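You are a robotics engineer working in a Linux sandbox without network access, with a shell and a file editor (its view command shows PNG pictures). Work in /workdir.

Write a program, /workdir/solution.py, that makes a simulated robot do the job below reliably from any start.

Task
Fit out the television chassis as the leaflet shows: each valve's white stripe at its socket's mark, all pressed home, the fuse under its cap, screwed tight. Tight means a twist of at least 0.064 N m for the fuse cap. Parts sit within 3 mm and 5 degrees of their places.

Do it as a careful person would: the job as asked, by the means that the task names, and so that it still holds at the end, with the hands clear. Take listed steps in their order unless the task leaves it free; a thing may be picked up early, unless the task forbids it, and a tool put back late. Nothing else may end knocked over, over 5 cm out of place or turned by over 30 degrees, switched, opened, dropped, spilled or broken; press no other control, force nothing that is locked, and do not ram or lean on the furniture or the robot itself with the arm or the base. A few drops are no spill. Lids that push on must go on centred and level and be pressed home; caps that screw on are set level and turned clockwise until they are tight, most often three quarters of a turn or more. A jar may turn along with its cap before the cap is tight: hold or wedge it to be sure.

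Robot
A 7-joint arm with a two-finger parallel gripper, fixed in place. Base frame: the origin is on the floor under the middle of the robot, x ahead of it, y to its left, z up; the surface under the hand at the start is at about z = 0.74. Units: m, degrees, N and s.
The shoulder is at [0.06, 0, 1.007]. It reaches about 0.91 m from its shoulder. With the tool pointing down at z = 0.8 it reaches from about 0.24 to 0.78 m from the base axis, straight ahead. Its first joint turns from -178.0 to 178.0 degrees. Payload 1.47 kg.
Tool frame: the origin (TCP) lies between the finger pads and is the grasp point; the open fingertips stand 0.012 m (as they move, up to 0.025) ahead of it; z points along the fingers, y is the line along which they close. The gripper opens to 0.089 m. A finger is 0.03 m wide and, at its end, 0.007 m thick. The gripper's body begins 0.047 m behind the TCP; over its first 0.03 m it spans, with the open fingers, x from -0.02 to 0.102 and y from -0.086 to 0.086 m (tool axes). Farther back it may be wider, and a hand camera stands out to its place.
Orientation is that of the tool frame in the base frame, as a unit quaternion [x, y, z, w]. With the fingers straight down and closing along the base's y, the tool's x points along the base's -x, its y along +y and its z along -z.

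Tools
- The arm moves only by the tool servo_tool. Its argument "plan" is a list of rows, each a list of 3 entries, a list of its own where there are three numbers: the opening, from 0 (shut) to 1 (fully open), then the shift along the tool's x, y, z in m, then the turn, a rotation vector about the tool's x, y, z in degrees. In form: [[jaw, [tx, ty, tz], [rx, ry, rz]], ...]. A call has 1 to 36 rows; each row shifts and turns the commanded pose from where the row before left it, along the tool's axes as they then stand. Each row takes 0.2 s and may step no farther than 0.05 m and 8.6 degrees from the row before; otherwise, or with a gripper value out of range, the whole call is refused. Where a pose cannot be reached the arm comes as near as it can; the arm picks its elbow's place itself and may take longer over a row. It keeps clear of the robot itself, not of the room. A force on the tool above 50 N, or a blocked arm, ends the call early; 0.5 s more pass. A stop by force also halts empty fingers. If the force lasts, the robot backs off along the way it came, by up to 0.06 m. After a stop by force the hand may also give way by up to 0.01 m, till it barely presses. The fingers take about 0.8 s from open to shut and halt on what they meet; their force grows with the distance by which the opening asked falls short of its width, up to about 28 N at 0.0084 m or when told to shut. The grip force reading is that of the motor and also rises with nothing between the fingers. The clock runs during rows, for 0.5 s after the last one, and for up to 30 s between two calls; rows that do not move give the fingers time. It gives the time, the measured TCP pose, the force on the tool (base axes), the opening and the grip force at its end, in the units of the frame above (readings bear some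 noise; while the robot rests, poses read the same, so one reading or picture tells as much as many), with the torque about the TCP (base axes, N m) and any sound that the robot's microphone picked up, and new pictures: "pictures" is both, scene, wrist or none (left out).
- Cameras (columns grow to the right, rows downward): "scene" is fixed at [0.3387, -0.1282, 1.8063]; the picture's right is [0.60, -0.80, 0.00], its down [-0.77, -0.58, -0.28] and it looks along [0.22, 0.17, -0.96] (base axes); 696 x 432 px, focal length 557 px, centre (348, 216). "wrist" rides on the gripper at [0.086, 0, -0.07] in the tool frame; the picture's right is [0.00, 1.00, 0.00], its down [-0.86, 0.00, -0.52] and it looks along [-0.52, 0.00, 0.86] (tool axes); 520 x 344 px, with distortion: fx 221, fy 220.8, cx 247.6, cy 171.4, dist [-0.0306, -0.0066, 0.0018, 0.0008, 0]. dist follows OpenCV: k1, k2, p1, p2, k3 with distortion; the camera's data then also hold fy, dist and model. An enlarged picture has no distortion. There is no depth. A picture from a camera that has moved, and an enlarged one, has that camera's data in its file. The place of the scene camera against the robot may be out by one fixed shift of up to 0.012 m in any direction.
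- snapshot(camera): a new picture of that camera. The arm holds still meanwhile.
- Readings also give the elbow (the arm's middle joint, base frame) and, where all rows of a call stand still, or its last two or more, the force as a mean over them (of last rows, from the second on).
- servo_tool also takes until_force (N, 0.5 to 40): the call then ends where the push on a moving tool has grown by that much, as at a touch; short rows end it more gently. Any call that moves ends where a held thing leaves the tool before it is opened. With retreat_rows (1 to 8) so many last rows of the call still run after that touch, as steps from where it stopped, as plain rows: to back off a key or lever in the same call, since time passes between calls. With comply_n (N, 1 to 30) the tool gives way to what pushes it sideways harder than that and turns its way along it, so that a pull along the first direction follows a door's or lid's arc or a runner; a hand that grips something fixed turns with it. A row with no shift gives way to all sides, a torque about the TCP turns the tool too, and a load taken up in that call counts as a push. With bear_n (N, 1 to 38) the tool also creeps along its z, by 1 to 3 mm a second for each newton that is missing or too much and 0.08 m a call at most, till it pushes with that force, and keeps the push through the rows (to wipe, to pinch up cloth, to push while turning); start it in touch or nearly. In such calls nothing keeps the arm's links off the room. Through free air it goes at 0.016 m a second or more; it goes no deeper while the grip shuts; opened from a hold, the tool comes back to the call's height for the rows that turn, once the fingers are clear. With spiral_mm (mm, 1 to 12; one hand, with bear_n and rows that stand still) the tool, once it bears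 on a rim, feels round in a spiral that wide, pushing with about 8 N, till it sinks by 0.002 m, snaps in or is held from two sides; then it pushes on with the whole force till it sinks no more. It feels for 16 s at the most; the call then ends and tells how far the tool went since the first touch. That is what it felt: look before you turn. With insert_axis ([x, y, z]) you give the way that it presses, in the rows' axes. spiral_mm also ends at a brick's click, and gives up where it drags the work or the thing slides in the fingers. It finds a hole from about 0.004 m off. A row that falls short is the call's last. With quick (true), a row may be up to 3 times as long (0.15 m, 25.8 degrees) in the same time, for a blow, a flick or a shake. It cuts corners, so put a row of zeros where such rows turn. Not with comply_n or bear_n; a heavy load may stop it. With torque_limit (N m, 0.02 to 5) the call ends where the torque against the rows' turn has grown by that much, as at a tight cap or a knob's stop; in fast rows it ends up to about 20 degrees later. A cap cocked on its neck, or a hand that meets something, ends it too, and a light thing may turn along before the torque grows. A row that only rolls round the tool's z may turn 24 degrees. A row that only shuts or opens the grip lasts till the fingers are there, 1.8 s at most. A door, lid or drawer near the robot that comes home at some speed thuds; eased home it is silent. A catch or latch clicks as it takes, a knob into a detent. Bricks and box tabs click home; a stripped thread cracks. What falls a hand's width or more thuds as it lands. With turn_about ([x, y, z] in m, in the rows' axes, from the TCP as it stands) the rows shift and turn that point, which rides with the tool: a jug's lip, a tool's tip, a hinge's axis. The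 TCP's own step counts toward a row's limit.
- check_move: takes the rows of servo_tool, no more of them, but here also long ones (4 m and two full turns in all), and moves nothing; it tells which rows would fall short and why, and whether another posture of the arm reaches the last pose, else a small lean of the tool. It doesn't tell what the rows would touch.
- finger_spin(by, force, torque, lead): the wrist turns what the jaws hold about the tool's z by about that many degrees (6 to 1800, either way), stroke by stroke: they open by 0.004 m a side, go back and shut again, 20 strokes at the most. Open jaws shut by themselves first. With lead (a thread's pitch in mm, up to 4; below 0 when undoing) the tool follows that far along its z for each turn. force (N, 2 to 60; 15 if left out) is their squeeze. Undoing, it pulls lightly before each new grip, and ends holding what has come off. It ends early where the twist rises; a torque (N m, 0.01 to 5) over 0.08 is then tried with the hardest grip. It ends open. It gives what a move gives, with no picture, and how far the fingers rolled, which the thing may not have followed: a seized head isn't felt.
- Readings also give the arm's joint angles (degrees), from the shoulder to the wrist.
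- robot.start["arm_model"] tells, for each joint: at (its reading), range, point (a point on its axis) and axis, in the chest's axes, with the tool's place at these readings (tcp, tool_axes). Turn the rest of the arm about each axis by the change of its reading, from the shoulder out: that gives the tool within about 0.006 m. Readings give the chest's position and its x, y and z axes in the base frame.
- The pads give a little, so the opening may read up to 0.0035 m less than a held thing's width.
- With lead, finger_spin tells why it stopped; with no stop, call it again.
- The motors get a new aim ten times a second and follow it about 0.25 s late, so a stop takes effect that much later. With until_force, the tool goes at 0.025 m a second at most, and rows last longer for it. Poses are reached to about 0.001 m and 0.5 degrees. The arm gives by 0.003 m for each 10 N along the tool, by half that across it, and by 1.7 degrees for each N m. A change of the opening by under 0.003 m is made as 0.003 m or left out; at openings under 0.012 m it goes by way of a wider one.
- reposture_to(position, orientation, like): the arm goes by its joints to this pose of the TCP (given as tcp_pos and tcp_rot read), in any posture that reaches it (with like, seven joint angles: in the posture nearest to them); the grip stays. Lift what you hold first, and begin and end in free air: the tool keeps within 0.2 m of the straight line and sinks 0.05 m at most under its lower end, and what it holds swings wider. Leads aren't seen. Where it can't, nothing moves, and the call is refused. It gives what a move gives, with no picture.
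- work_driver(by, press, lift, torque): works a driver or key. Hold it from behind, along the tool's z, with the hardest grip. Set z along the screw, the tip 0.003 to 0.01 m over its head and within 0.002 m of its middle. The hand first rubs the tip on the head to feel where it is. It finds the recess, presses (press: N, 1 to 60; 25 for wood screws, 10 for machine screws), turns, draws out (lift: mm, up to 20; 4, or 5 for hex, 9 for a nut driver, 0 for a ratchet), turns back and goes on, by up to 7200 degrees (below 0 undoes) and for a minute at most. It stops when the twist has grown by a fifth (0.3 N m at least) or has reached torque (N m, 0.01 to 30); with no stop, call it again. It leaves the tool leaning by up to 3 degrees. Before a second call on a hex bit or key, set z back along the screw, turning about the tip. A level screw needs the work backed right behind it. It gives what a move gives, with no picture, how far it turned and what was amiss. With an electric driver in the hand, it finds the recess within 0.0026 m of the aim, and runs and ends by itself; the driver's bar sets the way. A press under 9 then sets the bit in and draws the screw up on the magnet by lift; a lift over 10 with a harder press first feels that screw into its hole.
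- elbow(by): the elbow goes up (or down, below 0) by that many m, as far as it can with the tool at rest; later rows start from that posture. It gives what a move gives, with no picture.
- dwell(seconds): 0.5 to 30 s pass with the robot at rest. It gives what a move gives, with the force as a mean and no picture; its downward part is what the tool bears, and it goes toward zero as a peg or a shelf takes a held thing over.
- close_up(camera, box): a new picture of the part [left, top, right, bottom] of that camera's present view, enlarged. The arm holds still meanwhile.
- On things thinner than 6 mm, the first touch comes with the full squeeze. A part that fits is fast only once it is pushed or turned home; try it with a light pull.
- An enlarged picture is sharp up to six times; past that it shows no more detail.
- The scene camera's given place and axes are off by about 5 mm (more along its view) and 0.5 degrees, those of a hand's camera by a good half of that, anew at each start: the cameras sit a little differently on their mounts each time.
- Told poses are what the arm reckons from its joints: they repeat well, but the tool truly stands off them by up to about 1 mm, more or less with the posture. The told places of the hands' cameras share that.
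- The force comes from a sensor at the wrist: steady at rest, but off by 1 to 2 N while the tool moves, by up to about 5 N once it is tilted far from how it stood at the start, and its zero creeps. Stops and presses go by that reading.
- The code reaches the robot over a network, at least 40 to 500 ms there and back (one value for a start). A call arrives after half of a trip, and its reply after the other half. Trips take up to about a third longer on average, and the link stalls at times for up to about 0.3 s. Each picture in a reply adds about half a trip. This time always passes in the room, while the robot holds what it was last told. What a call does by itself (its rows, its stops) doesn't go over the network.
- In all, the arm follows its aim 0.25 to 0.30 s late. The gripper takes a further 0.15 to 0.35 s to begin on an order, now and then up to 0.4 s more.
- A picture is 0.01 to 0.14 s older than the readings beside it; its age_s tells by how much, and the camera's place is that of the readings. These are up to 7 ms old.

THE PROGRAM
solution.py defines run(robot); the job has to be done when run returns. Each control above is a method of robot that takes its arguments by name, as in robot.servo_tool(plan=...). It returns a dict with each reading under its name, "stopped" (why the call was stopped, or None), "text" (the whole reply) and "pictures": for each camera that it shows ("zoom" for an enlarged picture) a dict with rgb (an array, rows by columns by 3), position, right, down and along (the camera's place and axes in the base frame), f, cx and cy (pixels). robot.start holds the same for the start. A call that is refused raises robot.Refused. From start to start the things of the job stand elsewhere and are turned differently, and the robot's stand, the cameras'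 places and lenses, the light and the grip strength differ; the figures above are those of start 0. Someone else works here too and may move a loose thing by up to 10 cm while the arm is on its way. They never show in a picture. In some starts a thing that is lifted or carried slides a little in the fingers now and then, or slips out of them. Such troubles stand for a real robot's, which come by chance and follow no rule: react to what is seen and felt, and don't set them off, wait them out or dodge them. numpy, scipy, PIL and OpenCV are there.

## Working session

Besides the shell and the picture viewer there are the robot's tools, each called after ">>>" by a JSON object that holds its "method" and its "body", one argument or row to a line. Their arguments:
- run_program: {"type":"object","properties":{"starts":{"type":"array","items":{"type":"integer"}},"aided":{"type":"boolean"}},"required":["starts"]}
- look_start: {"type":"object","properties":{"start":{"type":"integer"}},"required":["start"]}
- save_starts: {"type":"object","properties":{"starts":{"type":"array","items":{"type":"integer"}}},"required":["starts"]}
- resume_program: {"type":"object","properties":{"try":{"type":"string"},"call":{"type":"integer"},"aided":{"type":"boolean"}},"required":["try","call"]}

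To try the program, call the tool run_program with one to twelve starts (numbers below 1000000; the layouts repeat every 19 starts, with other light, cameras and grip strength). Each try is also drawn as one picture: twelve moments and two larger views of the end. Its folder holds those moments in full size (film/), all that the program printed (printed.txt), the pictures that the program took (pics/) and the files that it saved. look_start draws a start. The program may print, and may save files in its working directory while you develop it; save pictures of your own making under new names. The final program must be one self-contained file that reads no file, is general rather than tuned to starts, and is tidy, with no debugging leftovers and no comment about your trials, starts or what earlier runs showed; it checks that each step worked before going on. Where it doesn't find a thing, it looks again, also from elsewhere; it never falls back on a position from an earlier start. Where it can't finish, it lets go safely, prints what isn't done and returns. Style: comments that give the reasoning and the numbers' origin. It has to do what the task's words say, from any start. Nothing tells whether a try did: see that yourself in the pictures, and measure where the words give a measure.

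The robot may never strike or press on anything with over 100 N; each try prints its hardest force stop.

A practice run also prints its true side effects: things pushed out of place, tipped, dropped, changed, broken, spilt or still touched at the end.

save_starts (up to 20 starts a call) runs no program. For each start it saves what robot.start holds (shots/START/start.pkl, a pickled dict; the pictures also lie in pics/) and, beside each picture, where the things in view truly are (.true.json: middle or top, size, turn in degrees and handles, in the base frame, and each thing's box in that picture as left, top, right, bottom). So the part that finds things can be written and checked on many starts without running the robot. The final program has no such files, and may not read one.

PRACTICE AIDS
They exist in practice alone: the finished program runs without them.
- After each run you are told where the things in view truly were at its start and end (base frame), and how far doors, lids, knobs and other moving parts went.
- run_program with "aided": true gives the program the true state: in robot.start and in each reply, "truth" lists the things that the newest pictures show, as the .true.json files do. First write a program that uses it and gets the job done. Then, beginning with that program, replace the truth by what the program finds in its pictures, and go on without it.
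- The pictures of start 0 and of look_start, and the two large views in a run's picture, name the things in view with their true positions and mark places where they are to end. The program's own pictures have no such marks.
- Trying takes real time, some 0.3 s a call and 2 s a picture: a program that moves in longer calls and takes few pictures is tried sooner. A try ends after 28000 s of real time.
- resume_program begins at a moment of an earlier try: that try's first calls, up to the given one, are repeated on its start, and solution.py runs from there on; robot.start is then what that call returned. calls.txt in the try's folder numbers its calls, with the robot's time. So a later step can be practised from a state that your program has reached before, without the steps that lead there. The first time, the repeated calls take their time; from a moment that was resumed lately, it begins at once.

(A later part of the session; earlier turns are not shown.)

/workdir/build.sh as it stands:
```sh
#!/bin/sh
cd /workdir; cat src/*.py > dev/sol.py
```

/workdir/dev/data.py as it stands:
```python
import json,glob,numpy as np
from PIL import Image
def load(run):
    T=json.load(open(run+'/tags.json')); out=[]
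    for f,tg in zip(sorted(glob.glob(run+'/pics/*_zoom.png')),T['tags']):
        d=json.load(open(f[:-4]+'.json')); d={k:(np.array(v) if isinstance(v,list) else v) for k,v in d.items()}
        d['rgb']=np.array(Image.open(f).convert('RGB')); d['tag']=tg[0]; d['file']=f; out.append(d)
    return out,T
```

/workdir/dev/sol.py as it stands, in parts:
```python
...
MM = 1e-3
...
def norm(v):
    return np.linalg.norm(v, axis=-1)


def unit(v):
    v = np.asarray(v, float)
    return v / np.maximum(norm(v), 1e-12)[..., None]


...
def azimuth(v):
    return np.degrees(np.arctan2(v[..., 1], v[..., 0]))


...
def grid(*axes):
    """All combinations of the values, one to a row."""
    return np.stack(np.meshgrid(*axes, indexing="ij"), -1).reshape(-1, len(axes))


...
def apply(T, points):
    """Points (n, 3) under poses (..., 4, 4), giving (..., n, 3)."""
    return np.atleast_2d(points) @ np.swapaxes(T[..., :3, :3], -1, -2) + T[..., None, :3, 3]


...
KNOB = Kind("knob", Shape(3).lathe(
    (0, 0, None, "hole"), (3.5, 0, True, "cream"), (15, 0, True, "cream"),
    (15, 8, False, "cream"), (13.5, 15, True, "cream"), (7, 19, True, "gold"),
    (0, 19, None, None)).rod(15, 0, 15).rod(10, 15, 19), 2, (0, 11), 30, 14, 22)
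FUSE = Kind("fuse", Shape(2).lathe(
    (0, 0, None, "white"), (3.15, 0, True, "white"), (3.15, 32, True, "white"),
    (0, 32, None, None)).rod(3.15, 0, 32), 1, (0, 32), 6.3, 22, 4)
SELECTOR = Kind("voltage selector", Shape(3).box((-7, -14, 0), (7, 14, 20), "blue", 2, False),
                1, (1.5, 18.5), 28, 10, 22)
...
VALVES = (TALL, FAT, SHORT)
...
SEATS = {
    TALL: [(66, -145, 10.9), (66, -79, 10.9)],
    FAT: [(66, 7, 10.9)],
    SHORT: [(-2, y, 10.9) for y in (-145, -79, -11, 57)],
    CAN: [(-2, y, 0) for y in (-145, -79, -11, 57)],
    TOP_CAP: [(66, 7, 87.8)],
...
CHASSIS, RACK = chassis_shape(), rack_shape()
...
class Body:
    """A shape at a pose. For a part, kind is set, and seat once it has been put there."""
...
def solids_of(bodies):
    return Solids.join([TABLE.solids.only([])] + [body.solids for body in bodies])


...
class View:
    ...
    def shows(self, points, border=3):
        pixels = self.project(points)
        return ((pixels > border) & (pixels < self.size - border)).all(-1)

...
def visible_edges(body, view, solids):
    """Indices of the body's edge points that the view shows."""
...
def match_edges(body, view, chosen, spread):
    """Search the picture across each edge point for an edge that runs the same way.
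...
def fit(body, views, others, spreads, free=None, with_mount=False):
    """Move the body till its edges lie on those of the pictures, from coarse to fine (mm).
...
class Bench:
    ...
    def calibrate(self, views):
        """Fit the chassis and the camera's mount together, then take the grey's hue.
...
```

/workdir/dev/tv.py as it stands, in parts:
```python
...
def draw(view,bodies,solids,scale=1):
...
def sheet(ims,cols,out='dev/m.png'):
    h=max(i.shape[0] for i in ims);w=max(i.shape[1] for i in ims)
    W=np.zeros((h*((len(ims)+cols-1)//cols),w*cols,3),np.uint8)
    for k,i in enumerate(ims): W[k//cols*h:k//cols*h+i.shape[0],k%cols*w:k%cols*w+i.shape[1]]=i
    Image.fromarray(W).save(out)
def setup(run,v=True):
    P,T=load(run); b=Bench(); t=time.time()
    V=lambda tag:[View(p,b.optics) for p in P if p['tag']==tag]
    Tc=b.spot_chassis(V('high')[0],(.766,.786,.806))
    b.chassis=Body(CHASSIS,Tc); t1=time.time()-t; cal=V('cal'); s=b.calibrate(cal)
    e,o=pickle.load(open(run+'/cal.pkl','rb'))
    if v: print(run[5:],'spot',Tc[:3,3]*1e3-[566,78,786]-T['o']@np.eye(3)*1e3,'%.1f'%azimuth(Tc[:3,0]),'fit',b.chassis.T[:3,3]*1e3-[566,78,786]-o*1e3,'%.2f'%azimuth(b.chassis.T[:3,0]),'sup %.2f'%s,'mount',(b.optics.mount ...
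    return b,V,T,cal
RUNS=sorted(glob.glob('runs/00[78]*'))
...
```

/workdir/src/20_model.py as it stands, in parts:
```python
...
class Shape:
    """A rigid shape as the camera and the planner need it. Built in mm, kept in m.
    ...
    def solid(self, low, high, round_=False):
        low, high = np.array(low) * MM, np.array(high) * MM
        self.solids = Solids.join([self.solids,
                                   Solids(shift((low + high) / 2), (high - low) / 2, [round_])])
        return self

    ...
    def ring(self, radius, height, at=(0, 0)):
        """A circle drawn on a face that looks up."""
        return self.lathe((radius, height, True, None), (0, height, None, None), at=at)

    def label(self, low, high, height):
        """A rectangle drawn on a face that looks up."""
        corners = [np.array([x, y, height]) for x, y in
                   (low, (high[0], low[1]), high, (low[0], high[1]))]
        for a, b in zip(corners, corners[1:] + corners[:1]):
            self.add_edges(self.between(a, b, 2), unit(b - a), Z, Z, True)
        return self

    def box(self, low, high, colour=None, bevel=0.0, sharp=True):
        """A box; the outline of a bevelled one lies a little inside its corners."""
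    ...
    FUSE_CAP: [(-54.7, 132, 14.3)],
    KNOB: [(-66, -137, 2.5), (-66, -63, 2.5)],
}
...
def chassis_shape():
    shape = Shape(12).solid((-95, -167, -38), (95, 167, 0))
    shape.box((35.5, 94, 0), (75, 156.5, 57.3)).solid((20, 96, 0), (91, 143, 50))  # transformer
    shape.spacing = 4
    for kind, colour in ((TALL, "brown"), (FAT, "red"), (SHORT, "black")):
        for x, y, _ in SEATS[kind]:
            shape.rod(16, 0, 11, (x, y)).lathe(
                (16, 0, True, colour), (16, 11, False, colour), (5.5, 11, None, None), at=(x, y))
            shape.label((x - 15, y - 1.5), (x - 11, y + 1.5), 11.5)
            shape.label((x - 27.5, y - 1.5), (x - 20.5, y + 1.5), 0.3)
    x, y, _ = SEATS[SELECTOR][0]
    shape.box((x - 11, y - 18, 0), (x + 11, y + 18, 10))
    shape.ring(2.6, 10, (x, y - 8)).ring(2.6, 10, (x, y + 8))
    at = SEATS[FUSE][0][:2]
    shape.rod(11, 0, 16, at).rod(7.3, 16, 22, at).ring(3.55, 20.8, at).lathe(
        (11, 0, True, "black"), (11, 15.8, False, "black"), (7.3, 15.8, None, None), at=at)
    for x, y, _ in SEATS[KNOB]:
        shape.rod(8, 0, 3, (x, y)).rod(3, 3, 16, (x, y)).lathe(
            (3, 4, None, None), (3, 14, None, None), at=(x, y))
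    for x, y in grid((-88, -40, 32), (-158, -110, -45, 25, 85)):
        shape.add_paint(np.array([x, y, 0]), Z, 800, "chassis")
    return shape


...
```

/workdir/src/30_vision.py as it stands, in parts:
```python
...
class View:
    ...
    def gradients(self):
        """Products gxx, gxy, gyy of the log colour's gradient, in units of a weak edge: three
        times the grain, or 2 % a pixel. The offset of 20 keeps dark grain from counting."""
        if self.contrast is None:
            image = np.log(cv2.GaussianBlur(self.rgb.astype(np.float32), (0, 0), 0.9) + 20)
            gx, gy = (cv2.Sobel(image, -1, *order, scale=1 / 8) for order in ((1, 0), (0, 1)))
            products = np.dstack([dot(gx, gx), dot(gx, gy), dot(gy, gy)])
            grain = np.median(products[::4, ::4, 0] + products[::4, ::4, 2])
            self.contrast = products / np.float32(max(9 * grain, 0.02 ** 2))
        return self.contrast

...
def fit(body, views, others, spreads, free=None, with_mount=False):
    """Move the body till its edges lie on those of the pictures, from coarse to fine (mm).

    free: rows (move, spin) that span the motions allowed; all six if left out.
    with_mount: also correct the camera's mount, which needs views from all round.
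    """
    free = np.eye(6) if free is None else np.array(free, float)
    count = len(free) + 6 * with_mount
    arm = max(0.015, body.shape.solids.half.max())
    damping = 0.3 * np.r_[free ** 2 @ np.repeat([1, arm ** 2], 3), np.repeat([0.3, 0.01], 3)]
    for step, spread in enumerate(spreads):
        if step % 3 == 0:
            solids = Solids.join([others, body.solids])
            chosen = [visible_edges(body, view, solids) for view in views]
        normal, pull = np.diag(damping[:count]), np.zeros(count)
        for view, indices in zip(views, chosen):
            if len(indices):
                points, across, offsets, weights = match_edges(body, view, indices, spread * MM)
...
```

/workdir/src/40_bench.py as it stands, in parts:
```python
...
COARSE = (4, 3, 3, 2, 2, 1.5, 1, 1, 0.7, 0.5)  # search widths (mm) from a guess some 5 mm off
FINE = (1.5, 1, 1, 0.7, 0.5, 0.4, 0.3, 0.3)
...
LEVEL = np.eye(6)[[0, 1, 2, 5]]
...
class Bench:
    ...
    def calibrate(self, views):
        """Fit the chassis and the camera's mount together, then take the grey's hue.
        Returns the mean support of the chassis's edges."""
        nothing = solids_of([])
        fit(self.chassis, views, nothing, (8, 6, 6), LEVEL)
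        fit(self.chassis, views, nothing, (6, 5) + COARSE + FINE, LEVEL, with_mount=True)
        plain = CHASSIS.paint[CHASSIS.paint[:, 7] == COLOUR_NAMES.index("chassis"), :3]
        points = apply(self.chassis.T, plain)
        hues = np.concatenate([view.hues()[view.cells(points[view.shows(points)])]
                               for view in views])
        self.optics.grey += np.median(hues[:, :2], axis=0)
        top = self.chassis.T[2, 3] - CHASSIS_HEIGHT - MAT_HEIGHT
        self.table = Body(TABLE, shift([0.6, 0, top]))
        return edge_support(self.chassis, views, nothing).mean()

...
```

View /workdir/dev/m.png

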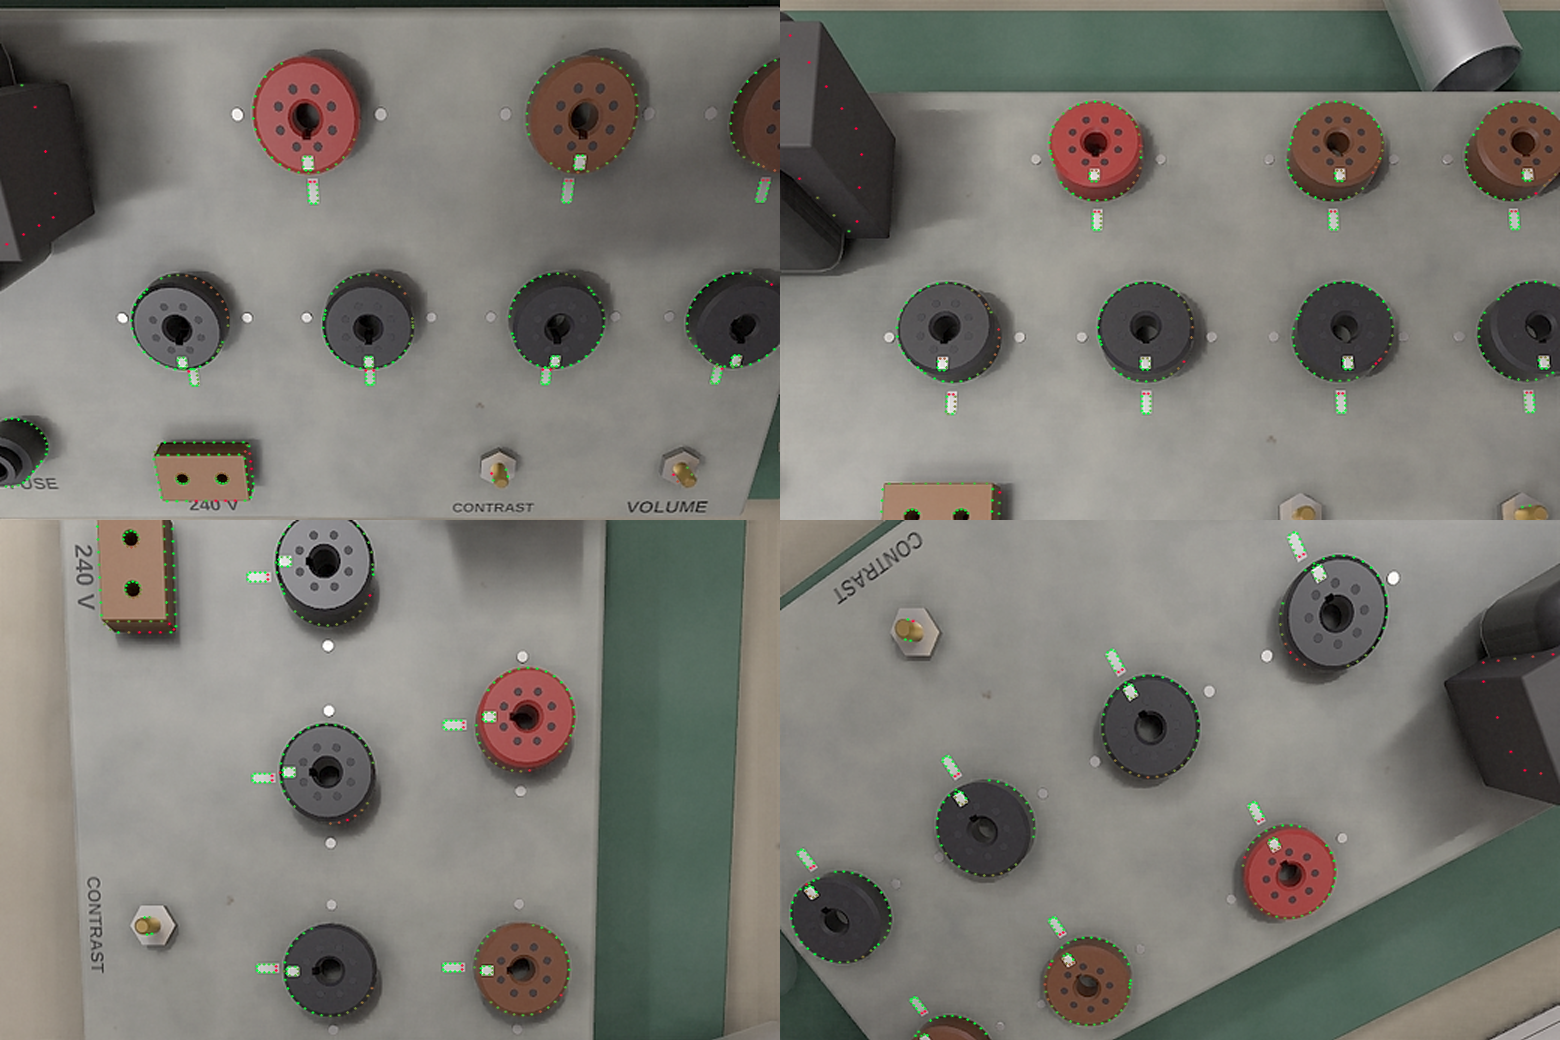

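```bash
cd /workdir; cat > dev/tune.py <<'E'
from tv import *
from collections import defaultdict
def collect(items,key,basis,spread=1.0):
    """items: (body,views,solids). key(edge row)->group; basis(edge row)->(k,3) local directions"""
    G=defaultdict(list)
    for body,views,solids in items:
        for v in views:
            ch=visible_edges(body,v,solids)
            if not len(ch): continue
            P,N,o,w=match_edges(body,v,ch,spread*MM)
            Nl=N@body.T[:3,:3]
            for i,n,oo,ww in zip(ch,Nl,o,w):
                e=body.shape.edges[i]; k=key(e)
                if k is not None: G[k].append((*(basis(e)@n),oo*1e3,ww))
    for k in sorted(G,key=str):
        A=np.array(G[k]); J=A[:,:-2]; o=A[:,-2]; w=A[:,-1]
        d=np.linalg.solve((J.T*w)@J+.5*np.eye(J.shape[1]),(J.T*w)@o)
        print(k,'n',len(A),'sup %.2f'%w.mean(),'d',d,'rms %.2f'%np.sqrt((w@(o-J@d)**2)/w.sum()))
E
cat > dev/t1.py <<'E'
from tune import *
items=[]
for run in RUNS:
    b,V,T,cal=setup(run); items.append((b.chassis,cal,b.solids()))
S=np.array([s[:2] for k in VALVES for s in SEATS[k]]+[SEATS[FUSE][0][:2]]+[s[:2] for s in SEATS[KNOB]]+[SEATS[SELECTOR][0][:2]])
def loc(e):
    p=e[:3]*1e3; k=norm(S-p[:2]).argmin(); return k,p-[*S[k],0]
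def key(e):
    k,p=loc(e)
    if np.hypot(*p[:2])>30: return ('far',int(round(p[2])),tuple(np.round(e[6:9]+e[9:12]).astype(int).tolist()))
    flat=e[8]>.99 and e[11]>.99
    if k<7:
        if flat and abs(p[1])<1.6 and p[0]<-10.9: return ('mark',round(p[2]),'side' if abs(e[3])>.5 else round(p[0],1))
        return ('sock',round(np.hypot(*p[:2]),1),round(p[2],1))
    if k==10 and not flat: return ('sel',round(p[2]),tuple(np.round(e[6:9]+e[9:12]).astype(int).tolist()))
    return (int(k),round(np.hypot(*p[:2]),1) if k<10 else 0,round(p[2],1))
def basis(e):
    k,p=loc(e); r=unit(p*[1,1,0])
    if key(e)[0]=='mark': r=Y*np.sign(p[1]) if abs(e[3])>.5 else X*0
    if key(e)[0] in('sel','far'): r=X*0
    if k==10 and key(e)[0]==10: r=unit((p-[0,8*np.sign(p[1]),0])*[1,1,0])
    return np.array([X,Y,Z,r])
collect(items,key,basis)
E
python dev/t1.py
```

```text
007_start0 spot [  3.05  -6.08 -20.  ] 2.0 fit [0.3  0.2  0.74] -0.54 sup 0.71 mount [-0.32 -0.03  0.88] [0.01 0.03 0.17] [-0.02 -0.11] 0.7 1.0
007_start3 spot [  0.63   2.23 -20.  ] 2.0 fit [-0.3   0.14  0.57] -0.03 sup 0.74 mount [-0.2   0.99  1.49] [ 0.26 -0.05  0.33] [ 0.05 -0.17] 0.5 0.8
008_start12 spot [  4.78   1.04 -20.  ] 2.0 fit [-0.88 -0.11  1.07] 0.41 sup 0.61 mount [-0.78  1.87  1.  ] [ 0.43 -0.01  0.66] [ 0.   -0.15] 0.6 0.9
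008_start14 spot [ 2.17 -7.47  0.  ] 2.0 fit [-0.18  0.1   0.65] 0.05 sup 0.77 mount [-0.32  0.55  1.35] [0.17 0.06 0.05] [ 0.01 -0.09] 0.5 0.8
008_start2 spot [  2.71  -5.45 -20.  ] 0.0 fit [0.06 0.23 0.7 ] -0.46 sup 0.66 mount [-0.79  0.8   1.12] [0.21 0.09 0.34] [-0.   -0.08] 0.6 0.9
008_start7 spot [  2.89  -1.97 -20.  ] 2.0 fit [-0.02  0.13  0.72] -0.09 sup 0.72 mount [-0.53  0.5   1.16] [0.14 0.11 0.06] [-0.02 -0.1 ] 0.5 0.8
008_start8 spot [  7.36 -11.02 -20.  ] 0.0 fit [-0.58 -0.07  0.66] 0.65 sup 0.73 mount [-0.65  0.69  1.27] [ 0.18  0.18 -0.1 ] [ 0.05 -0.16] 0.4 0.7
008_start9 spot [ -0.3   -2.88 -20.  ] 2.0 fit [0.1  0.15 0.49] -0.20 sup 0.76 mount [-0.02  0.31  1.36] [ 0.11 -0.01  0.06] [ 0.02 -0.05] 0.9 1.2
('far', 0, (0, -1, -1)) n 111 sup 0.06 d [-0.   -0.19 -0.    0.  ] rms 0.83
('far', 17, (-1, -1, 0)) n 40 sup 0.41 d [-0.58  0.11  0.    0.  ] rms 0.42
('far', 17, (1, -1, 0)) n 16 sup 0.25 d [0.29 0.27 0.   0.  ] rms 0.40
('far', 29, (-1, -1, 0)) n 40 sup 0.43 d [-0.66 -0.09  0.    0.  ] rms 0.28
('far', 29, (1, -1, 0)) n 8 sup 0.06 d [-0.17  0.25  0.    0.  ] rms 0.62
('far', 40, (-1, -1, 0)) n 30 sup 0.38 d [-0.57  0.71  0.    0.  ] rms 0.28
('far', 40, (1, -1, 0)) n 8 sup 0.00 d [-0.04  0.06  0.    0.  ] rms 1.07
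('far', 52, (-1, -1, 0)) n 14 sup 0.36 d [-0.24 -0.1   0.    0.  ] rms 0.30
('far', 52, (1, -1, 0)) n 6 sup 0.03 d [-0.06  0.09  0.    0.  ] rms 0.64
('far', 57, (0, -1, 1)) n 6 sup 0.00 d [-0. -0. -0.  0.] rms 2.38
('far', 6, (-1, -1, 0)) n 40 sup 0.38 d [-0.52  0.07  0.    0.  ] rms 0.51
('far', 6, (1, -1, 0)) n 27 sup 0.34 d [ 0.27 -0.01  0.    0.  ] rms 0.45
('mark', 0, 'side') n 2655 sup 0.86 d [ 0.   -0.06 -0.24  0.2 ] rms 0.18
('mark', 0, np.float64(-20.5)) n 614 sup 0.53 d [0.93 0.   1.1  0.  ] rms 0.43
('mark', 0, np.float64(-27.5)) n 674 sup 0.89 d [-0.11  0.   -0.08  0.  ] rms 0.18
('mark', 12, 'side') n 1278 sup 0.86 d [ 0.   -0.07  0.34  0.4 ] rms 0.21
('mark', 12, np.float64(-11.0)) n 631 sup 0.84 d [ 0.54 -0.    0.62  0.  ] rms 0.20
('mark', 12, np.float64(-15.0)) n 644 sup 0.89 d [-0.18  0.    0.29  0.  ] rms 0.20
('sel', 0, (0, -1, -1)) n 216 sup 0.57 d [-0.    0.01 -0.03  0.  ] rms 0.49
('sel', 0, (1, 0, -1)) n 343 sup 0.94 d [0.22 0.   0.52 0.  ] rms 0.26
('sel', 10, (-1, 0, 1)) n 312 sup 0.75 d [0.1  0.   0.62 0.  ] rms 0.24
('sel', 10, (0, -1, 1)) n 265 sup 0.90 d [ 0.   -0.    0.62  0.  ] rms 0.21
('sel', 10, (0, 1, 1)) n 150 sup 0.88 d [-0.   -0.03  0.06  0.  ] rms 0.15
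('sel', 10, (1, 0, 1)) n 397 sup 0.92 d [ 0.13 -0.    0.63  0.  ] rms 0.18
('sel', 2, (-1, -1, 0)) n 32 sup 0.91 d [0.37 0.27 0.   0.  ] rms 0.17
('sel', 2, (1, -1, 0)) n 31 sup 0.23 d [ 0.37 -0.55  0.    0.  ] rms 0.27
('sel', 2, (1, 1, 0)) n 24 sup 0.80 d [-0.19 -0.67  0.    0.  ] rms 0.19
('sel', 8, (-1, -1, 0)) n 32 sup 0.93 d [ 0.56 -0.1   0.    0.  ] rms 0.20
('sel', 8, (1, -1, 0)) n 32 sup 0.42 d [ 0.95 -0.9   0.    0.  ] rms 0.30
('sel', 8, (1, 1, 0)) n 24 sup 0.85 d [ 0.11 -0.73  0.    0.  ] rms 0.17
('sock', np.float64(16.0), np.float64(0.0)) n 3314 sup 0.89 d [-0.   -0.06 -0.18  0.13] rms 0.27
('sock', np.float64(16.0), np.float64(1.8)) n 378 sup 0.88 d [-0.04  0.06  0.   -0.1 ] rms 0.25
('sock', np.float64(16.0), np.float64(11.0)) n 5509 sup 0.91 d [ 0.05 -0.07 -0.08  0.06] rms 0.25
('sock', np.float64(16.0), np.float64(5.5)) n 377 sup 0.87 d [-0.06  0.07  0.   -0.02] rms 0.27
('sock', np.float64(16.0), np.float64(9.2)) n 372 sup 0.86 d [-0.03  0.08  0.    0.03] rms 0.26
(10, 0, np.float64(10.0)) n 1007 sup 0.78 d [ 0.09 -0.01  0.74 -0.58] rms 0.23
(7, np.float64(11.0), np.float64(0.0)) n 177 sup 0.94 d [ 0.04 -0.45 -0.01 -0.48] rms 0.19
(7, np.float64(11.0), np.float64(13.8)) n 17 sup 0.95 d [-0.08 -0.22  0.   -0.1 ] rms 0.16
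(7, np.float64(11.0), np.float64(15.8)) n 71 sup 0.82 d [-0.23  0.07 -0.34 -0.15] rms 0.22
(7, np.float64(11.0), np.float64(2.0)) n 21 sup 0.90 d [-0.16 -0.19  0.   -0.44] rms 0.16
(7, np.float64(11.0), np.float64(5.9)) n 19 sup 0.91 d [-0.19 -0.2   0.   -0.47] rms 0.16
(7, np.float64(11.0), np.float64(9.9)) n 18 sup 0.95 d [-0.21 -0.18  0.   -0.31] rms 0.14
(7, np.float64(3.5), np.float64(20.8)) n 56 sup 0.83 d [-0.32 -0.13 -0.21 -0.36] rms 0.24
(7, np.float64(3.6), np.float64(20.8)) n 44 sup 0.87 d [-0.27  0.17 -0.14 -0.06] rms 0.35
(8, np.float64(3.0), np.float64(11.5)) n 39 sup 0.70 d [ 0.1  -0.82  0.   -0.26] rms 0.24
(8, np.float64(3.0), np.float64(6.5)) n 40 sup 0.49 d [-0.16 -0.97  0.   -0.28] rms 0.25
(9, np.float64(3.0), np.float64(11.5)) n 73 sup 0.92 d [ 0.01 -0.09  0.   -0.24] rms 0.19
(9, np.float64(3.0), np.float64(6.5)) n 64 sup 0.73 d [ 0.32 -0.18  0.   -0.44] rms 0.25
```

```bash
cd /workdir; python - <<'E'
import re
p='src/30_vision.py'; s=open(p).read()
old=s[s.index('        """Products gxx'):s.index('            products = np.dstack')]
new='''        """Products gxx, gxy, gyy of the colour's gradient against the brightness nearby, in
        units of a weak edge: three times the grain, or 2 % a pixel. The offset of 20 keeps the
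        grain of dark parts from counting."""
        if self.contrast is None:
            image = cv2.GaussianBlur(self.rgb.astype(np.float32), (0, 0), 0.9)
            level = cv2.blur(cv2.blur(image, (9, 9)), (9, 9)) + 20
            gx, gy = (cv2.Sobel(image, -1, *order, scale=1 / 8) / level
                      for order in ((1, 0), (0, 1)))
'''
s=s.replace(old,new)
s=s.replace("np.repeat([0.3, 0.01], 3)]","np.repeat([0.03, 0.002], 3)]")
open(p,'w').write(s)
p='src/20_model.py'; s=open(p).read()
s=s.replace('''    shape = Shape(12).solid((-95, -167, -38), (95, 167, 0))
    shape.box((35.5, 94, 0), (75, 156.5, 57.3)).solid((20, 96, 0), (91, 143, 50))  # transformer
''','''    shape = Shape(15).box((-95, -167, -38), (95, 167, 0), bevel=2, sharp=False)
    shape.solid((35, 93, 0), (76, 157, 57.5)).solid((20, 96, 0), (91, 143, 50))  # transformer
''')
s=s.replace("(x - 20.5, y + 1.5), 0.3)","(x - 19.5, y + 1.5), 0.3)").replace("(-66, -137, 2.5)","(-66, -138, 2.5)").replace("-54.7","-55")
open(p,'w').write(s)
p='src/40_bench.py'; s=open(p).read()
s=s.replace("(6, 5) + COARSE + FINE, LEVEL","(6, 5) + COARSE + 2 * FINE, LEVEL")
open(p,'w').write(s)
E
sed -i "s/if np.hypot(\*p\[:2\])>30: return ('far',int(round(p\[2\])),/if np.hypot(*p[:2])>30 or abs(e[0])>.094 or abs(e[1])>.166: return ('far',int(round(p[2]\/38)),/" dev/t1.py; ./build.sh; python dev/t1.py | sed 's/np.float64//g'
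```

```text
007_start0 spot [  3.05  -6.08 -20.  ] 2.0 fit [0.26 0.18 0.8 ] -0.40 sup 0.75 mount [-0.35 -0.04  0.82] [0.01 0.07 0.05] [-0.02 -0.11] 0.7 1.0
007_start3 spot [  0.63   2.23 -20.  ] 2.0 fit [-0.32  0.13  0.58] 0.06 sup 0.75 mount [-0.13  0.89  1.42] [ 0.24 -0.04  0.25] [ 0.05 -0.17] 0.4 0.7
008_start12 spot [  4.78   1.04 -20.  ] 2.0 fit [-0.95 -0.11  0.61] 0.50 sup 0.63 mount [-0.38  2.16  1.39] [ 0.54 -0.05  0.53] [ 0.   -0.15] 0.5 0.9
008_start14 spot [ 2.17 -7.47  0.  ] 2.0 fit [-0.2   0.09  0.66] 0.11 sup 0.78 mount [-0.29  0.63  1.31] [ 0.18  0.08 -0.02] [ 0.01 -0.09] 0.4 0.7
008_start2 spot [  2.71  -5.45 -20.  ] 0.0 fit [0.05 0.25 0.76] -0.39 sup 0.70 mount [-0.65  0.81  1.03] [0.21 0.07 0.28] [-0.   -0.08] 0.7 1.1
008_start7 spot [  2.89  -1.97 -20.  ] 2.0 fit [-0.04  0.14  0.72] -0.04 sup 0.73 mount [-0.42  0.41  1.11] [ 0.12  0.1  -0.  ] [-0.02 -0.1 ] 0.5 0.8
008_start8 spot [  7.36 -11.02 -20.  ] 0.0 fit [-0.59 -0.05  0.66] 0.68 sup 0.74 mount [-0.5   0.57  1.2 ] [ 0.16  0.16 -0.16] [ 0.05 -0.16] 0.5 0.9
008_start9 spot [ -0.3   -2.88 -20.  ] 2.0 fit [0.08 0.15 0.52] -0.13 sup 0.77 mount [-0.16  0.19  1.31] [0.08 0.04 0.  ] [ 0.02 -0.05] 0.8 1.2
('far', 0, (-1, 0, 1)) n 467 sup 0.50 d [ 0.18  0.   -0.9   0.  ] rms 0.38
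('far', 0, (0, -1, 1)) n 100 sup 0.11 d [ 0.    0.24 -0.11  0.  ] rms 0.69
('far', 0, (0, 1, 1)) n 2 sup 0.69 d [ 0.   -0.36 -0.27  0.  ] rms 0.20
('far', 0, (1, 0, 1)) n 554 sup 0.87 d [ 0.01 -0.   -0.87  0.  ] rms 0.28
('mark', 0, 'side') n 2650 sup 0.87 d [ 0.   -0.08 -0.21  0.14] rms 0.19
('mark', 0, (-19.5)) n 613 sup 0.88 d [ 0.11 -0.    0.52  0.  ] rms 0.37
('mark', 0, (-27.5)) n 674 sup 0.89 d [-0.05  0.   -0.09  0.  ] rms 0.16
('mark', 12, 'side') n 1279 sup 0.89 d [-0.   -0.1   0.35  0.26] rms 0.20
('mark', 12, (-11.0)) n 631 sup 0.87 d [0.44 0.   0.65 0.  ] rms 0.17
('mark', 12, (-15.0)) n 644 sup 0.88 d [-0.06  0.    0.38  0.  ] rms 0.20
('sel', 0, (0, -1, -1)) n 216 sup 0.51 d [-0.   -0.09  0.28  0.  ] rms 0.51
('sel', 0, (1, 0, -1)) n 343 sup 0.92 d [ 0.34 -0.    0.53  0.  ] rms 0.27
('sel', 10, (-1, 0, 1)) n 312 sup 0.74 d [ 0.09 -0.    0.7   0.  ] rms 0.24
('sel', 10, (0, -1, 1)) n 265 sup 0.89 d [0.   0.07 0.59 0.  ] rms 0.22
('sel', 10, (0, 1, 1)) n 150 sup 0.90 d [-0.    0.    0.04  0.  ] rms 0.15
('sel', 10, (1, 0, 1)) n 397 sup 0.89 d [ 0.07 -0.    0.82  0.  ] rms 0.18
('sel', 2, (-1, -1, 0)) n 32 sup 0.94 d [0.32 0.15 0.   0.  ] rms 0.17
('sel', 2, (1, -1, 0)) n 31 sup 0.23 d [ 0.37 -0.69  0.    0.  ] rms 0.32
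('sel', 2, (1, 1, 0)) n 24 sup 0.87 d [-0.17 -0.52  0.    0.  ] rms 0.16
('sel', 8, (-1, -1, 0)) n 32 sup 0.94 d [ 0.44 -0.09  0.    0.  ] rms 0.21
('sel', 8, (1, -1, 0)) n 32 sup 0.31 d [ 0.85 -0.89  0.    0.  ] rms 0.37
('sel', 8, (1, 1, 0)) n 24 sup 0.89 d [ 0.05 -0.57  0.    0.  ] rms 0.16
('sock', (16.0), (0.0)) n 3316 sup 0.88 d [ 0.01 -0.07 -0.26  0.17] rms 0.26
('sock', (16.0), (1.8)) n 379 sup 0.87 d [-0.03  0.07  0.   -0.05] rms 0.23
('sock', (16.0), (11.0)) n 5507 sup 0.89 d [ 0.05 -0.07 -0.    0.08] rms 0.25
('sock', (16.0), (5.5)) n 377 sup 0.85 d [-0.06  0.08  0.    0.01] rms 0.26
('sock', (16.0), (9.2)) n 373 sup 0.84 d [-0.02  0.11  0.    0.05] rms 0.27
(10, 0, (10.0)) n 1007 sup 0.87 d [ 0.08 -0.05  0.8  -0.33] rms 0.19
(7, (11.0), (0.0)) n 178 sup 0.96 d [ 0.3  -0.39  0.03 -0.34] rms 0.18
(7, (11.0), (13.8)) n 17 sup 0.94 d [-0.02 -0.07  0.   -0.06] rms 0.18
(7, (11.0), (15.8)) n 72 sup 0.78 d [-0.01  0.09 -0.27 -0.12] rms 0.22
(7, (11.0), (2.0)) n 21 sup 0.93 d [-0.04 -0.07  0.   -0.33] rms 0.16
(7, (11.0), (5.9)) n 19 sup 0.93 d [-0.07 -0.08  0.   -0.35] rms 0.15
(7, (11.0), (9.9)) n 18 sup 0.96 d [-0.07 -0.07  0.   -0.23] rms 0.14
(7, (3.5), (20.8)) n 39 sup 0.86 d [-0.22 -0.27 -0.28 -0.14] rms 0.20
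(7, (3.6), (20.8)) n 63 sup 0.87 d [-0.29  0.06 -0.1   0.22] rms 0.33
(8, (3.0), (11.5)) n 38 sup 0.90 d [ 0.03 -0.02  0.   -0.15] rms 0.20
(8, (3.0), (6.5)) n 39 sup 0.71 d [ 0.14 -0.05  0.   -0.21] rms 0.27
(9, (3.0), (11.5)) n 74 sup 0.94 d [ 0.01 -0.11  0.   -0.14] rms 0.18
(9, (3.0), (6.5)) n 64 sup 0.76 d [ 0.32 -0.2   0.   -0.33] rms 0.23
```

```bash
cd /workdir; cat > dev/t2.py <<'E'
from tv import *
for run in RUNS:
    b,V,T,cal=setup(run); out=[]
    for v in cal+[v for v in V('survey') if v.shows(b.chassis.middle,60)]:
        c=Body(CHASSIS,b.chassis.T.copy()); fit(c,[v],solids_of([]),(3,2)+FINE,LEVEL)
        out.append('(%.1f %.1f %.1f|%.2f)'%(*((c.middle-b.chassis.middle)*1e3),azimuth(c.T[:3,0])))
    print('   ',*out[:7]);print('   ',*out[7:])
E
python dev/t2.py | cut -c1-230
```

```text
007_start0 spot [  3.05  -6.08 -20.  ] 2.0 fit [0.26 0.18 0.8 ] -0.40 sup 0.75 mount [-0.35 -0.04  0.82] [0.01 0.07 0.05] [-0.02 -0.11] 0.7 1.1
    (0.2 0.1 0.3|-0.39) (0.0 -0.1 -0.0|-0.36) (0.2 -0.1 0.2|-0.44) (-0.2 -0.2 -0.3|-0.38) (0.0 0.0 0.1|-0.41) (-0.0 0.1 -0.1|-0.42) (-0.1 0.1 -0.4|-0.39)
    (-1.0 0.0 -0.5|-0.43) (0.4 -0.1 0.1|-0.37) (1.2 -0.2 -0.5|-0.33)
007_start3 spot [  0.63   2.23 -20.  ] 2.0 fit [-0.32  0.13  0.58] 0.06 sup 0.75 mount [-0.13  0.89  1.42] [ 0.24 -0.04  0.25] [ 0.05 -0.17] 0.6 1.0
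    (0.2 -0.2 0.3|0.08) (0.2 0.0 -0.4|0.02) (-0.0 -0.2 0.6|-0.04) (0.1 0.1 -0.3|0.08) (0.0 0.3 0.2|0.07) (0.1 -0.0 0.3|0.02) (-0.2 -0.1 0.2|0.00)
    (0.2 0.2 -0.7|0.04) (-0.0 -0.1 -0.4|0.06)
008_start12 spot [  4.78   1.04 -20.  ] 2.0 fit [-0.95 -0.11  0.61] 0.50 sup 0.63 mount [-0.38  2.16  1.39] [ 0.54 -0.05  0.53] [ 0.   -0.15] 0.5 0.9
    (0.3 0.2 0.4|0.49) (-0.0 0.1 -0.7|0.35) (0.2 0.7 0.7|0.67) (0.2 0.4 0.2|0.45) (-0.2 -0.2 0.2|0.63) (0.0 -0.4 0.4|0.41) (0.2 -0.4 0.3|0.57)
    (2.1 -1.4 1.7|0.27) (0.5 -1.4 0.5|0.41)
008_start14 spot [ 2.17 -7.47  0.  ] 2.0 fit [-0.2   0.09  0.66] 0.11 sup 0.78 mount [-0.29  0.63  1.31] [ 0.18  0.08 -0.02] [ 0.01 -0.09] 0.6 1.0
    (-0.0 0.1 0.2|0.13) (0.2 0.0 -0.4|0.13) (0.1 -0.3 0.4|0.04) (-0.0 0.0 -0.3|0.16) (0.1 -0.0 0.1|0.11) (0.1 0.1 0.5|0.09) (-0.1 -0.1 0.2|0.06)
    (0.4 -0.0 -0.4|0.10) (0.4 -0.0 0.1|0.14) (-0.0 -0.2 -0.9|0.17)
008_start2 spot [  2.71  -5.45 -20.  ] 0.0 fit [0.05 0.25 0.76] -0.39 sup 0.70 mount [-0.65  0.81  1.03] [0.21 0.07 0.28] [-0.   -0.08] 0.5 0.9
    (0.0 0.0 0.4|-0.35) (0.2 -0.1 -0.4|-0.48) (-0.0 -0.1 0.7|-0.43) (-0.0 0.2 -0.4|-0.39) (0.2 0.0 0.2|-0.31) (0.0 -0.2 -0.0|-0.40) (0.2 -0.1 -0.0|-0.38)
    (-0.9 -0.2 -0.2|-0.42) (0.1 -0.1 -0.1|-0.38) (1.4 -0.2 -0.3|-0.37)
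008_start7 spot [  2.89  -1.97 -20.  ] 2.0 fit [-0.04  0.14  0.72] -0.04 sup 0.73 mount [-0.42  0.41  1.11] [ 0.12  0.1  -0.  ] [-0.02 -0.1 ] 0.4 0.8
    (0.0 0.0 0.2|-0.03) (0.1 -0.0 -0.2|-0.03) (0.3 -0.3 0.7|-0.09) (-0.2 0.1 -0.4|-0.02) (0.1 -0.0 0.2|-0.03) (0.2 0.1 0.1|-0.05) (-0.2 -0.2 0.2|-0.02)
    (0.1 -0.5 -0.5|-0.08) (0.1 -0.2 -0.3|-0.03) (0.6 -0.1 -0.3|-0.04)
008_start8 spot [  7.36 -11.02 -20.  ] 0.0 fit [-0.59 -0.05  0.66] 0.68 sup 0.74 mount [-0.5   0.57  1.2 ] [ 0.16  0.16 -0.16] [ 0.05 -0.16] 0.5 0.8
    (-0.0 -0.1 0.0|0.70) (0.1 0.2 -0.2|0.62) (0.0 -0.2 0.6|0.55) (-0.0 0.0 -0.3|0.68) (0.2 -0.2 0.3|0.76) (0.3 0.1 0.4|0.62) (-0.1 0.0 0.1|0.62)
    (2.1 -0.2 -0.8|0.63) (0.5 -0.2 -0.4|0.65) (-1.6 0.1 -0.4|0.68)
008_start9 spot [ -0.3   -2.88 -20.  ] 2.0 fit [0.08 0.15 0.52] -0.13 sup 0.77 mount [-0.16  0.19  1.31] [0.08 0.04 0.  ] [ 0.02 -0.05] 0.6 0.9
    (0.0 -0.0 -0.0|-0.16) (0.1 -0.1 -0.4|-0.16) (0.0 -0.0 0.4|-0.15) (0.1 -0.0 -0.0|-0.10) (-0.1 0.2 -0.2|-0.16) (0.1 -0.1 0.6|-0.14) (-0.1 0.1 -0.0|-0.12)
    (-0.7 -0.7 -0.2|-0.17) (-0.2 -0.5 -0.2|-0.11)
```

```bash
cd /workdir; python - <<'E'
p='dev/tv.py'; s=open(p).read()
s=s.replace("s=b.calibrate(cal)","cal=cal+[v for v in V('survey') if v.shows(apply(Tc,grid((-.06,.06),(-.12,0,.06),[0]))).sum()>=2]; s=b.calibrate(cal)")
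open(p,'w').write(s)
p='dev/t2.py'; s=open(p).read()
s=s.replace("cal+[v for v in V('survey') if v.shows(b.chassis.middle,60)]","cal")
open(p,'w').write(s)
p='src/20_model.py'; s=open(p).read()
s=s.replace("shape = Shape(15).box((-95, -167, -38), (95, 167, 0), bevel=2, sharp=False)","shape = Shape(15).box((-95, -167, -38), (95, 167, 0), bevel=2.5, sharp=False)")
s=s.replace("shape.label((x - 15, y - 1.5), (x - 11, y + 1.5), 11.5)","shape.label((x - 15, y - 1.7), (x - 10.6, y + 1.7), 12)")
s=s.replace("shape.label((x - 27.5, y - 1.5), (x - 19.5, y + 1.5), 0.3)","shape.label((x - 27.5, y - 1.6), (x - 19.4, y + 1.6), 0.2)")
s=s.replace('''shape.box((x - 11, y - 18, 0), (x + 11, y + 18, 10))
    shape.ring(2.6, 10, (x, y - 8)).ring(2.6, 10, (x, y + 8))''','''shape.box((x - 11, y - 18, 0), (x + 11, y + 18, 10.6))
    shape.ring(2.3, 10.6, (x, y - 8)).ring(2.3, 10.6, (x, y + 8))''')
open(p,'w').write(s)
E
./build.sh; python dev/t2.py | cut -c1-260
```

```text
007_start0 spot [  3.05  -6.08 -20.  ] 2.0 fit [0.15 0.04 0.86] -0.01 sup 0.74 mount [-0.25 -0.7   0.44] [-0.16  0.15 -0.33] [-0.02 -0.11] 0.7 1.4
    (0.2 0.1 0.5|0.02) (-0.1 -0.2 0.2|0.04) (0.2 -0.2 0.2|-0.06) (-0.2 -0.2 0.0|-0.00) (0.1 0.1 0.2|0.03) (-0.1 0.2 0.0|-0.04) (-0.0 0.1 -0.2|-0.01)
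    (0.1 -0.2 0.1|-0.06) (0.1 0.1 0.0|-0.06) (0.0 0.3 -0.2|-0.05) (-0.1 0.1 -0.1|-0.04) (0.2 -0.1 0.4|0.00) (-0.1 -0.2 -0.2|0.03) (0.5 -1.1 1.7|-0.11) (-0.2 -0.1 -0.5|0.05) (-0.3 -0.0 -0.4|0.03) (-0.4 0.0 0.5|0.04)
007_start3 spot [  0.63   2.23 -20.  ] 2.0 fit [-0.37  0.09  0.66] 0.05 sup 0.76 mount [-0.18  0.32  0.81] [ 0.08 -0.02  0.23] [ 0.05 -0.17] 0.7 1.4
    (0.3 -0.2 0.5|0.09) (0.1 0.0 -0.1|0.03) (0.0 -0.1 0.4|-0.01) (0.1 0.1 0.2|0.09) (0.3 0.3 0.5|0.11) (0.1 0.1 0.4|0.03) (-0.2 -0.1 0.3|0.03)
    (0.6 0.0 -0.7|0.03) (0.2 0.1 -0.2|-0.01) (0.1 -0.0 -0.3|0.06) (0.1 0.2 -0.1|0.06) (-0.2 -0.1 0.0|0.07) (0.0 0.1 -0.3|0.07) (0.1 -1.1 1.1|-0.05) (-0.5 0.4 -0.8|0.07) (-0.1 0.0 -0.1|0.05) (-0.5 -0.2 -0.3|0.06)
008_start12 spot [  4.78   1.04 -20.  ] 2.0 fit [-0.69 -0.21  0.9 ] -0.04 sup 0.58 mount [2.72 1.79 1.24] [ 0.45 -0.83  0.88] [ 0.   -0.15] 0.5 1.3
    (0.1 0.6 0.1|-0.06) (0.0 0.5 -1.6|-0.14) (0.1 0.9 0.5|0.20) (-0.0 0.5 0.7|-0.08) (-0.2 0.1 -0.0|-0.04) (-0.1 -0.2 0.1|-0.07) (0.2 -0.3 0.2|-0.01)
    (0.4 0.4 0.7|-0.12) (-0.2 0.5 -0.0|-0.14) (-0.4 0.1 -1.9|-0.12) (0.2 -0.6 -0.2|-0.15) (0.1 -0.4 0.0|-0.11) (0.3 -0.4 -0.0|-0.08) (0.5 -1.0 2.7|-0.07) (-0.5 0.1 -0.6|0.04) (-0.3 0.3 -0.7|0.01) (-0.6 2.7 -0.4|0.29)
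008_start14 spot [ 2.17 -7.47  0.  ] 2.0 fit [-0.2   0.08  0.7 ] 0.01 sup 0.77 mount [ 0.05 -0.09  0.79] [-0.   -0.01  0.05] [ 0.01 -0.09] 0.4 1.2
    (0.0 0.1 0.4|0.02) (0.2 0.0 -0.3|0.04) (0.1 -0.2 0.2|-0.05) (-0.0 0.0 0.1|0.06) (0.3 -0.0 0.3|0.02) (0.0 0.1 0.4|0.00) (-0.1 -0.1 0.2|-0.01)
    (0.2 -0.2 -0.5|-0.02) (0.5 0.3 0.1|0.01) (-0.0 -0.0 -0.4|0.02) (-0.1 0.1 -0.2|0.03) (0.2 0.1 0.3|0.04) (0.1 -0.1 -0.2|0.04) (-0.1 -0.9 1.3|-0.02) (-0.2 -0.4 0.1|0.07) (-0.4 -0.5 -0.4|0.05) (-0.3 0.1 -0.1|0.12)
008_start2 spot [  2.71  -5.45 -20.  ] 0.0 fit [-0.05  0.07  0.81] -0.02 sup 0.70 mount [-0.46  0.37  0.87] [ 0.1   0.14 -0.1 ] [ 0.   -0.08] 0.6 1.2
    (-0.0 0.1 0.4|0.05) (0.1 -0.1 -0.2|-0.08) (0.0 -0.1 0.6|-0.06) (-0.0 0.2 -0.1|-0.02) (0.2 0.2 0.2|0.11) (-0.0 -0.0 0.1|-0.06) (0.2 -0.1 0.0|-0.01)
    (0.2 -0.1 0.2|-0.07) (0.3 0.5 0.0|-0.06) (-0.2 0.1 -0.5|-0.05) (0.0 -0.1 -0.1|-0.03) (-0.0 -0.0 0.1|-0.00) (0.2 -0.2 -0.1|0.02) (0.2 -1.3 1.5|-0.06) (-0.6 0.4 -1.9|-0.02) (-0.3 -0.3 -0.2|0.04) (-0.4 -0.3 -0.0|0.04)
008_start7 spot [  2.89  -1.97 -20.  ] 2.0 fit [-0.06  0.03  0.74] 0.04 sup 0.73 mount [-0.36 -0.47  0.81] [-0.09  0.11 -0.1 ] [-0.02 -0.1 ] 0.5 1.1
    (-0.0 0.1 0.3|0.06) (0.1 0.0 -0.2|0.06) (0.3 -0.2 0.2|-0.00) (-0.2 0.1 -0.2|0.06) (0.1 0.1 0.4|0.08) (0.2 0.2 -0.0|0.03) (-0.2 -0.2 -0.0|0.08)
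    (0.6 0.2 -0.5|0.02) (0.4 0.2 -0.5|-0.05) (0.3 -0.2 -1.2|0.03) (0.1 -0.3 -0.3|0.03) (-0.2 -0.1 -0.2|0.05) (0.1 -0.1 -0.1|0.02) (0.4 -1.1 1.3|-0.02) (-0.1 0.0 -0.3|0.11) (-0.4 -0.3 -0.4|0.15) (-0.3 0.2 -0.6|0.22)
008_start8 spot [  7.36 -11.02 -20.  ] 0.0 fit [-0.37  0.12  0.65] -0.03 sup 0.75 mount [-0.55 -0.5   0.78] [-0.09 -0.01  0.49] [ 0.05 -0.16] 0.5 1.2
    (-0.0 -0.2 0.1|0.00) (0.1 0.4 -0.3|-0.06) (-0.1 -0.1 0.2|-0.11) (-0.1 0.0 -0.2|-0.01) (0.1 -0.4 0.2|0.03) (0.2 0.1 0.2|-0.06) (-0.2 0.1 -0.0|-0.05)
    (0.2 0.3 -0.6|-0.14) (0.2 -0.0 -0.5|-0.09) (0.3 -0.1 -0.6|-0.06) (-0.1 -0.1 -0.4|-0.04) (0.2 -0.1 -0.2|-0.03) (-0.1 0.1 -0.1|-0.04) (0.3 -1.0 1.7|-0.08) (-0.7 0.4 -1.9|0.05) (-0.4 -0.1 -0.3|0.01) (-0.2 -0.6 -0.3|0.11)
008_start9 spot [ -0.3   -2.88 -20.  ] 2.0 fit [-0.02  0.02  0.43] -0.01 sup 0.76 mount [0.9  0.82 1.24] [ 0.21 -0.14 -0.19] [ 0.02 -0.05] 0.9 1.6
    (0.0 0.1 -0.1|-0.03) (0.1 -0.1 -0.3|0.02) (0.0 0.1 0.5|0.01) (0.1 0.0 0.5|0.04) (0.0 0.4 0.0|-0.03) (0.1 -0.0 0.6|-0.03) (-0.1 0.0 0.1|-0.01)
    (0.3 0.2 -0.3|-0.06) (0.2 -0.1 -0.2|-0.11) (0.3 -0.1 -0.7|-0.00) (-0.2 -0.4 -0.6|-0.02) (-0.1 -0.1 -0.1|0.03) (-0.1 -0.0 -0.4|-0.00) (-0.0 -1.0 1.9|-0.06) (-0.3 -0.2 -0.5|0.07) (-0.5 0.2 -0.9|0.02) (-0.5 -0.3 -1.2|0.07)
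```

```bash
cd /workdir; cat > dev/t3.py <<'E'
from tv import *
b,V,T,cal=setup('runs/008_start12')
print(b.optics.mount[:3]*1e3,np.degrees(b.optics.mount[3:]))
sheet([draw(v,[b.chassis],b.solids(),1.0) for v in cal[:9]],3)
E
python dev/t3.py; python dev/ba2.py runs/008_start12; cat runs/008_start12/log.json | head -20; cat runs/008_start12/pics/003_zoom.json
```

```text
008_start12 spot [  4.78   1.04 -20.  ] 2.0 fit [-0.69 -0.21  0.9 ] -0.04 sup 0.58 mount [2.72 1.79 1.24] [ 0.45 -0.83  0.88] [ 0.   -0.15] 0.6 1.3
[ 4.17 -0.31  0.09] [-0.3  -0.07  0.06]
runs/008_start12 40 rms 0.40 [ 1.45 -2.1  -1.15] [-0.75  0.76 -0.82] off [ 2.4   0.03 -2.3 ] [1.24 0.59 0.  ]
    [0.1  0.03] [ 0.07 -0.58] [-0.28  0.54] [-0.17 -0.02] [-0.27 -0.34] [-0.03  0.38] [0.74 0.06]
[
"('dev', [-32.0, -2.0, 0.0, 141.0, 62.0, 25.0, -64.0], [-17.4, -2.2, -14.6, 141.2, 61.4, 24.6, -63.0], [-0.3, -0.3, 0.2])"
]{"position": [0.5509, 0.0002, 1.2201], "right": [0.0008, -1.0, 0.0036], "down": [-0.9873, -0.0003, 0.1589], "along": [-0.1589, -0.0036, -0.9872], "f": 352.2, "cx": 259.9, "cy": 290.6, "age_s": 0.123}
```

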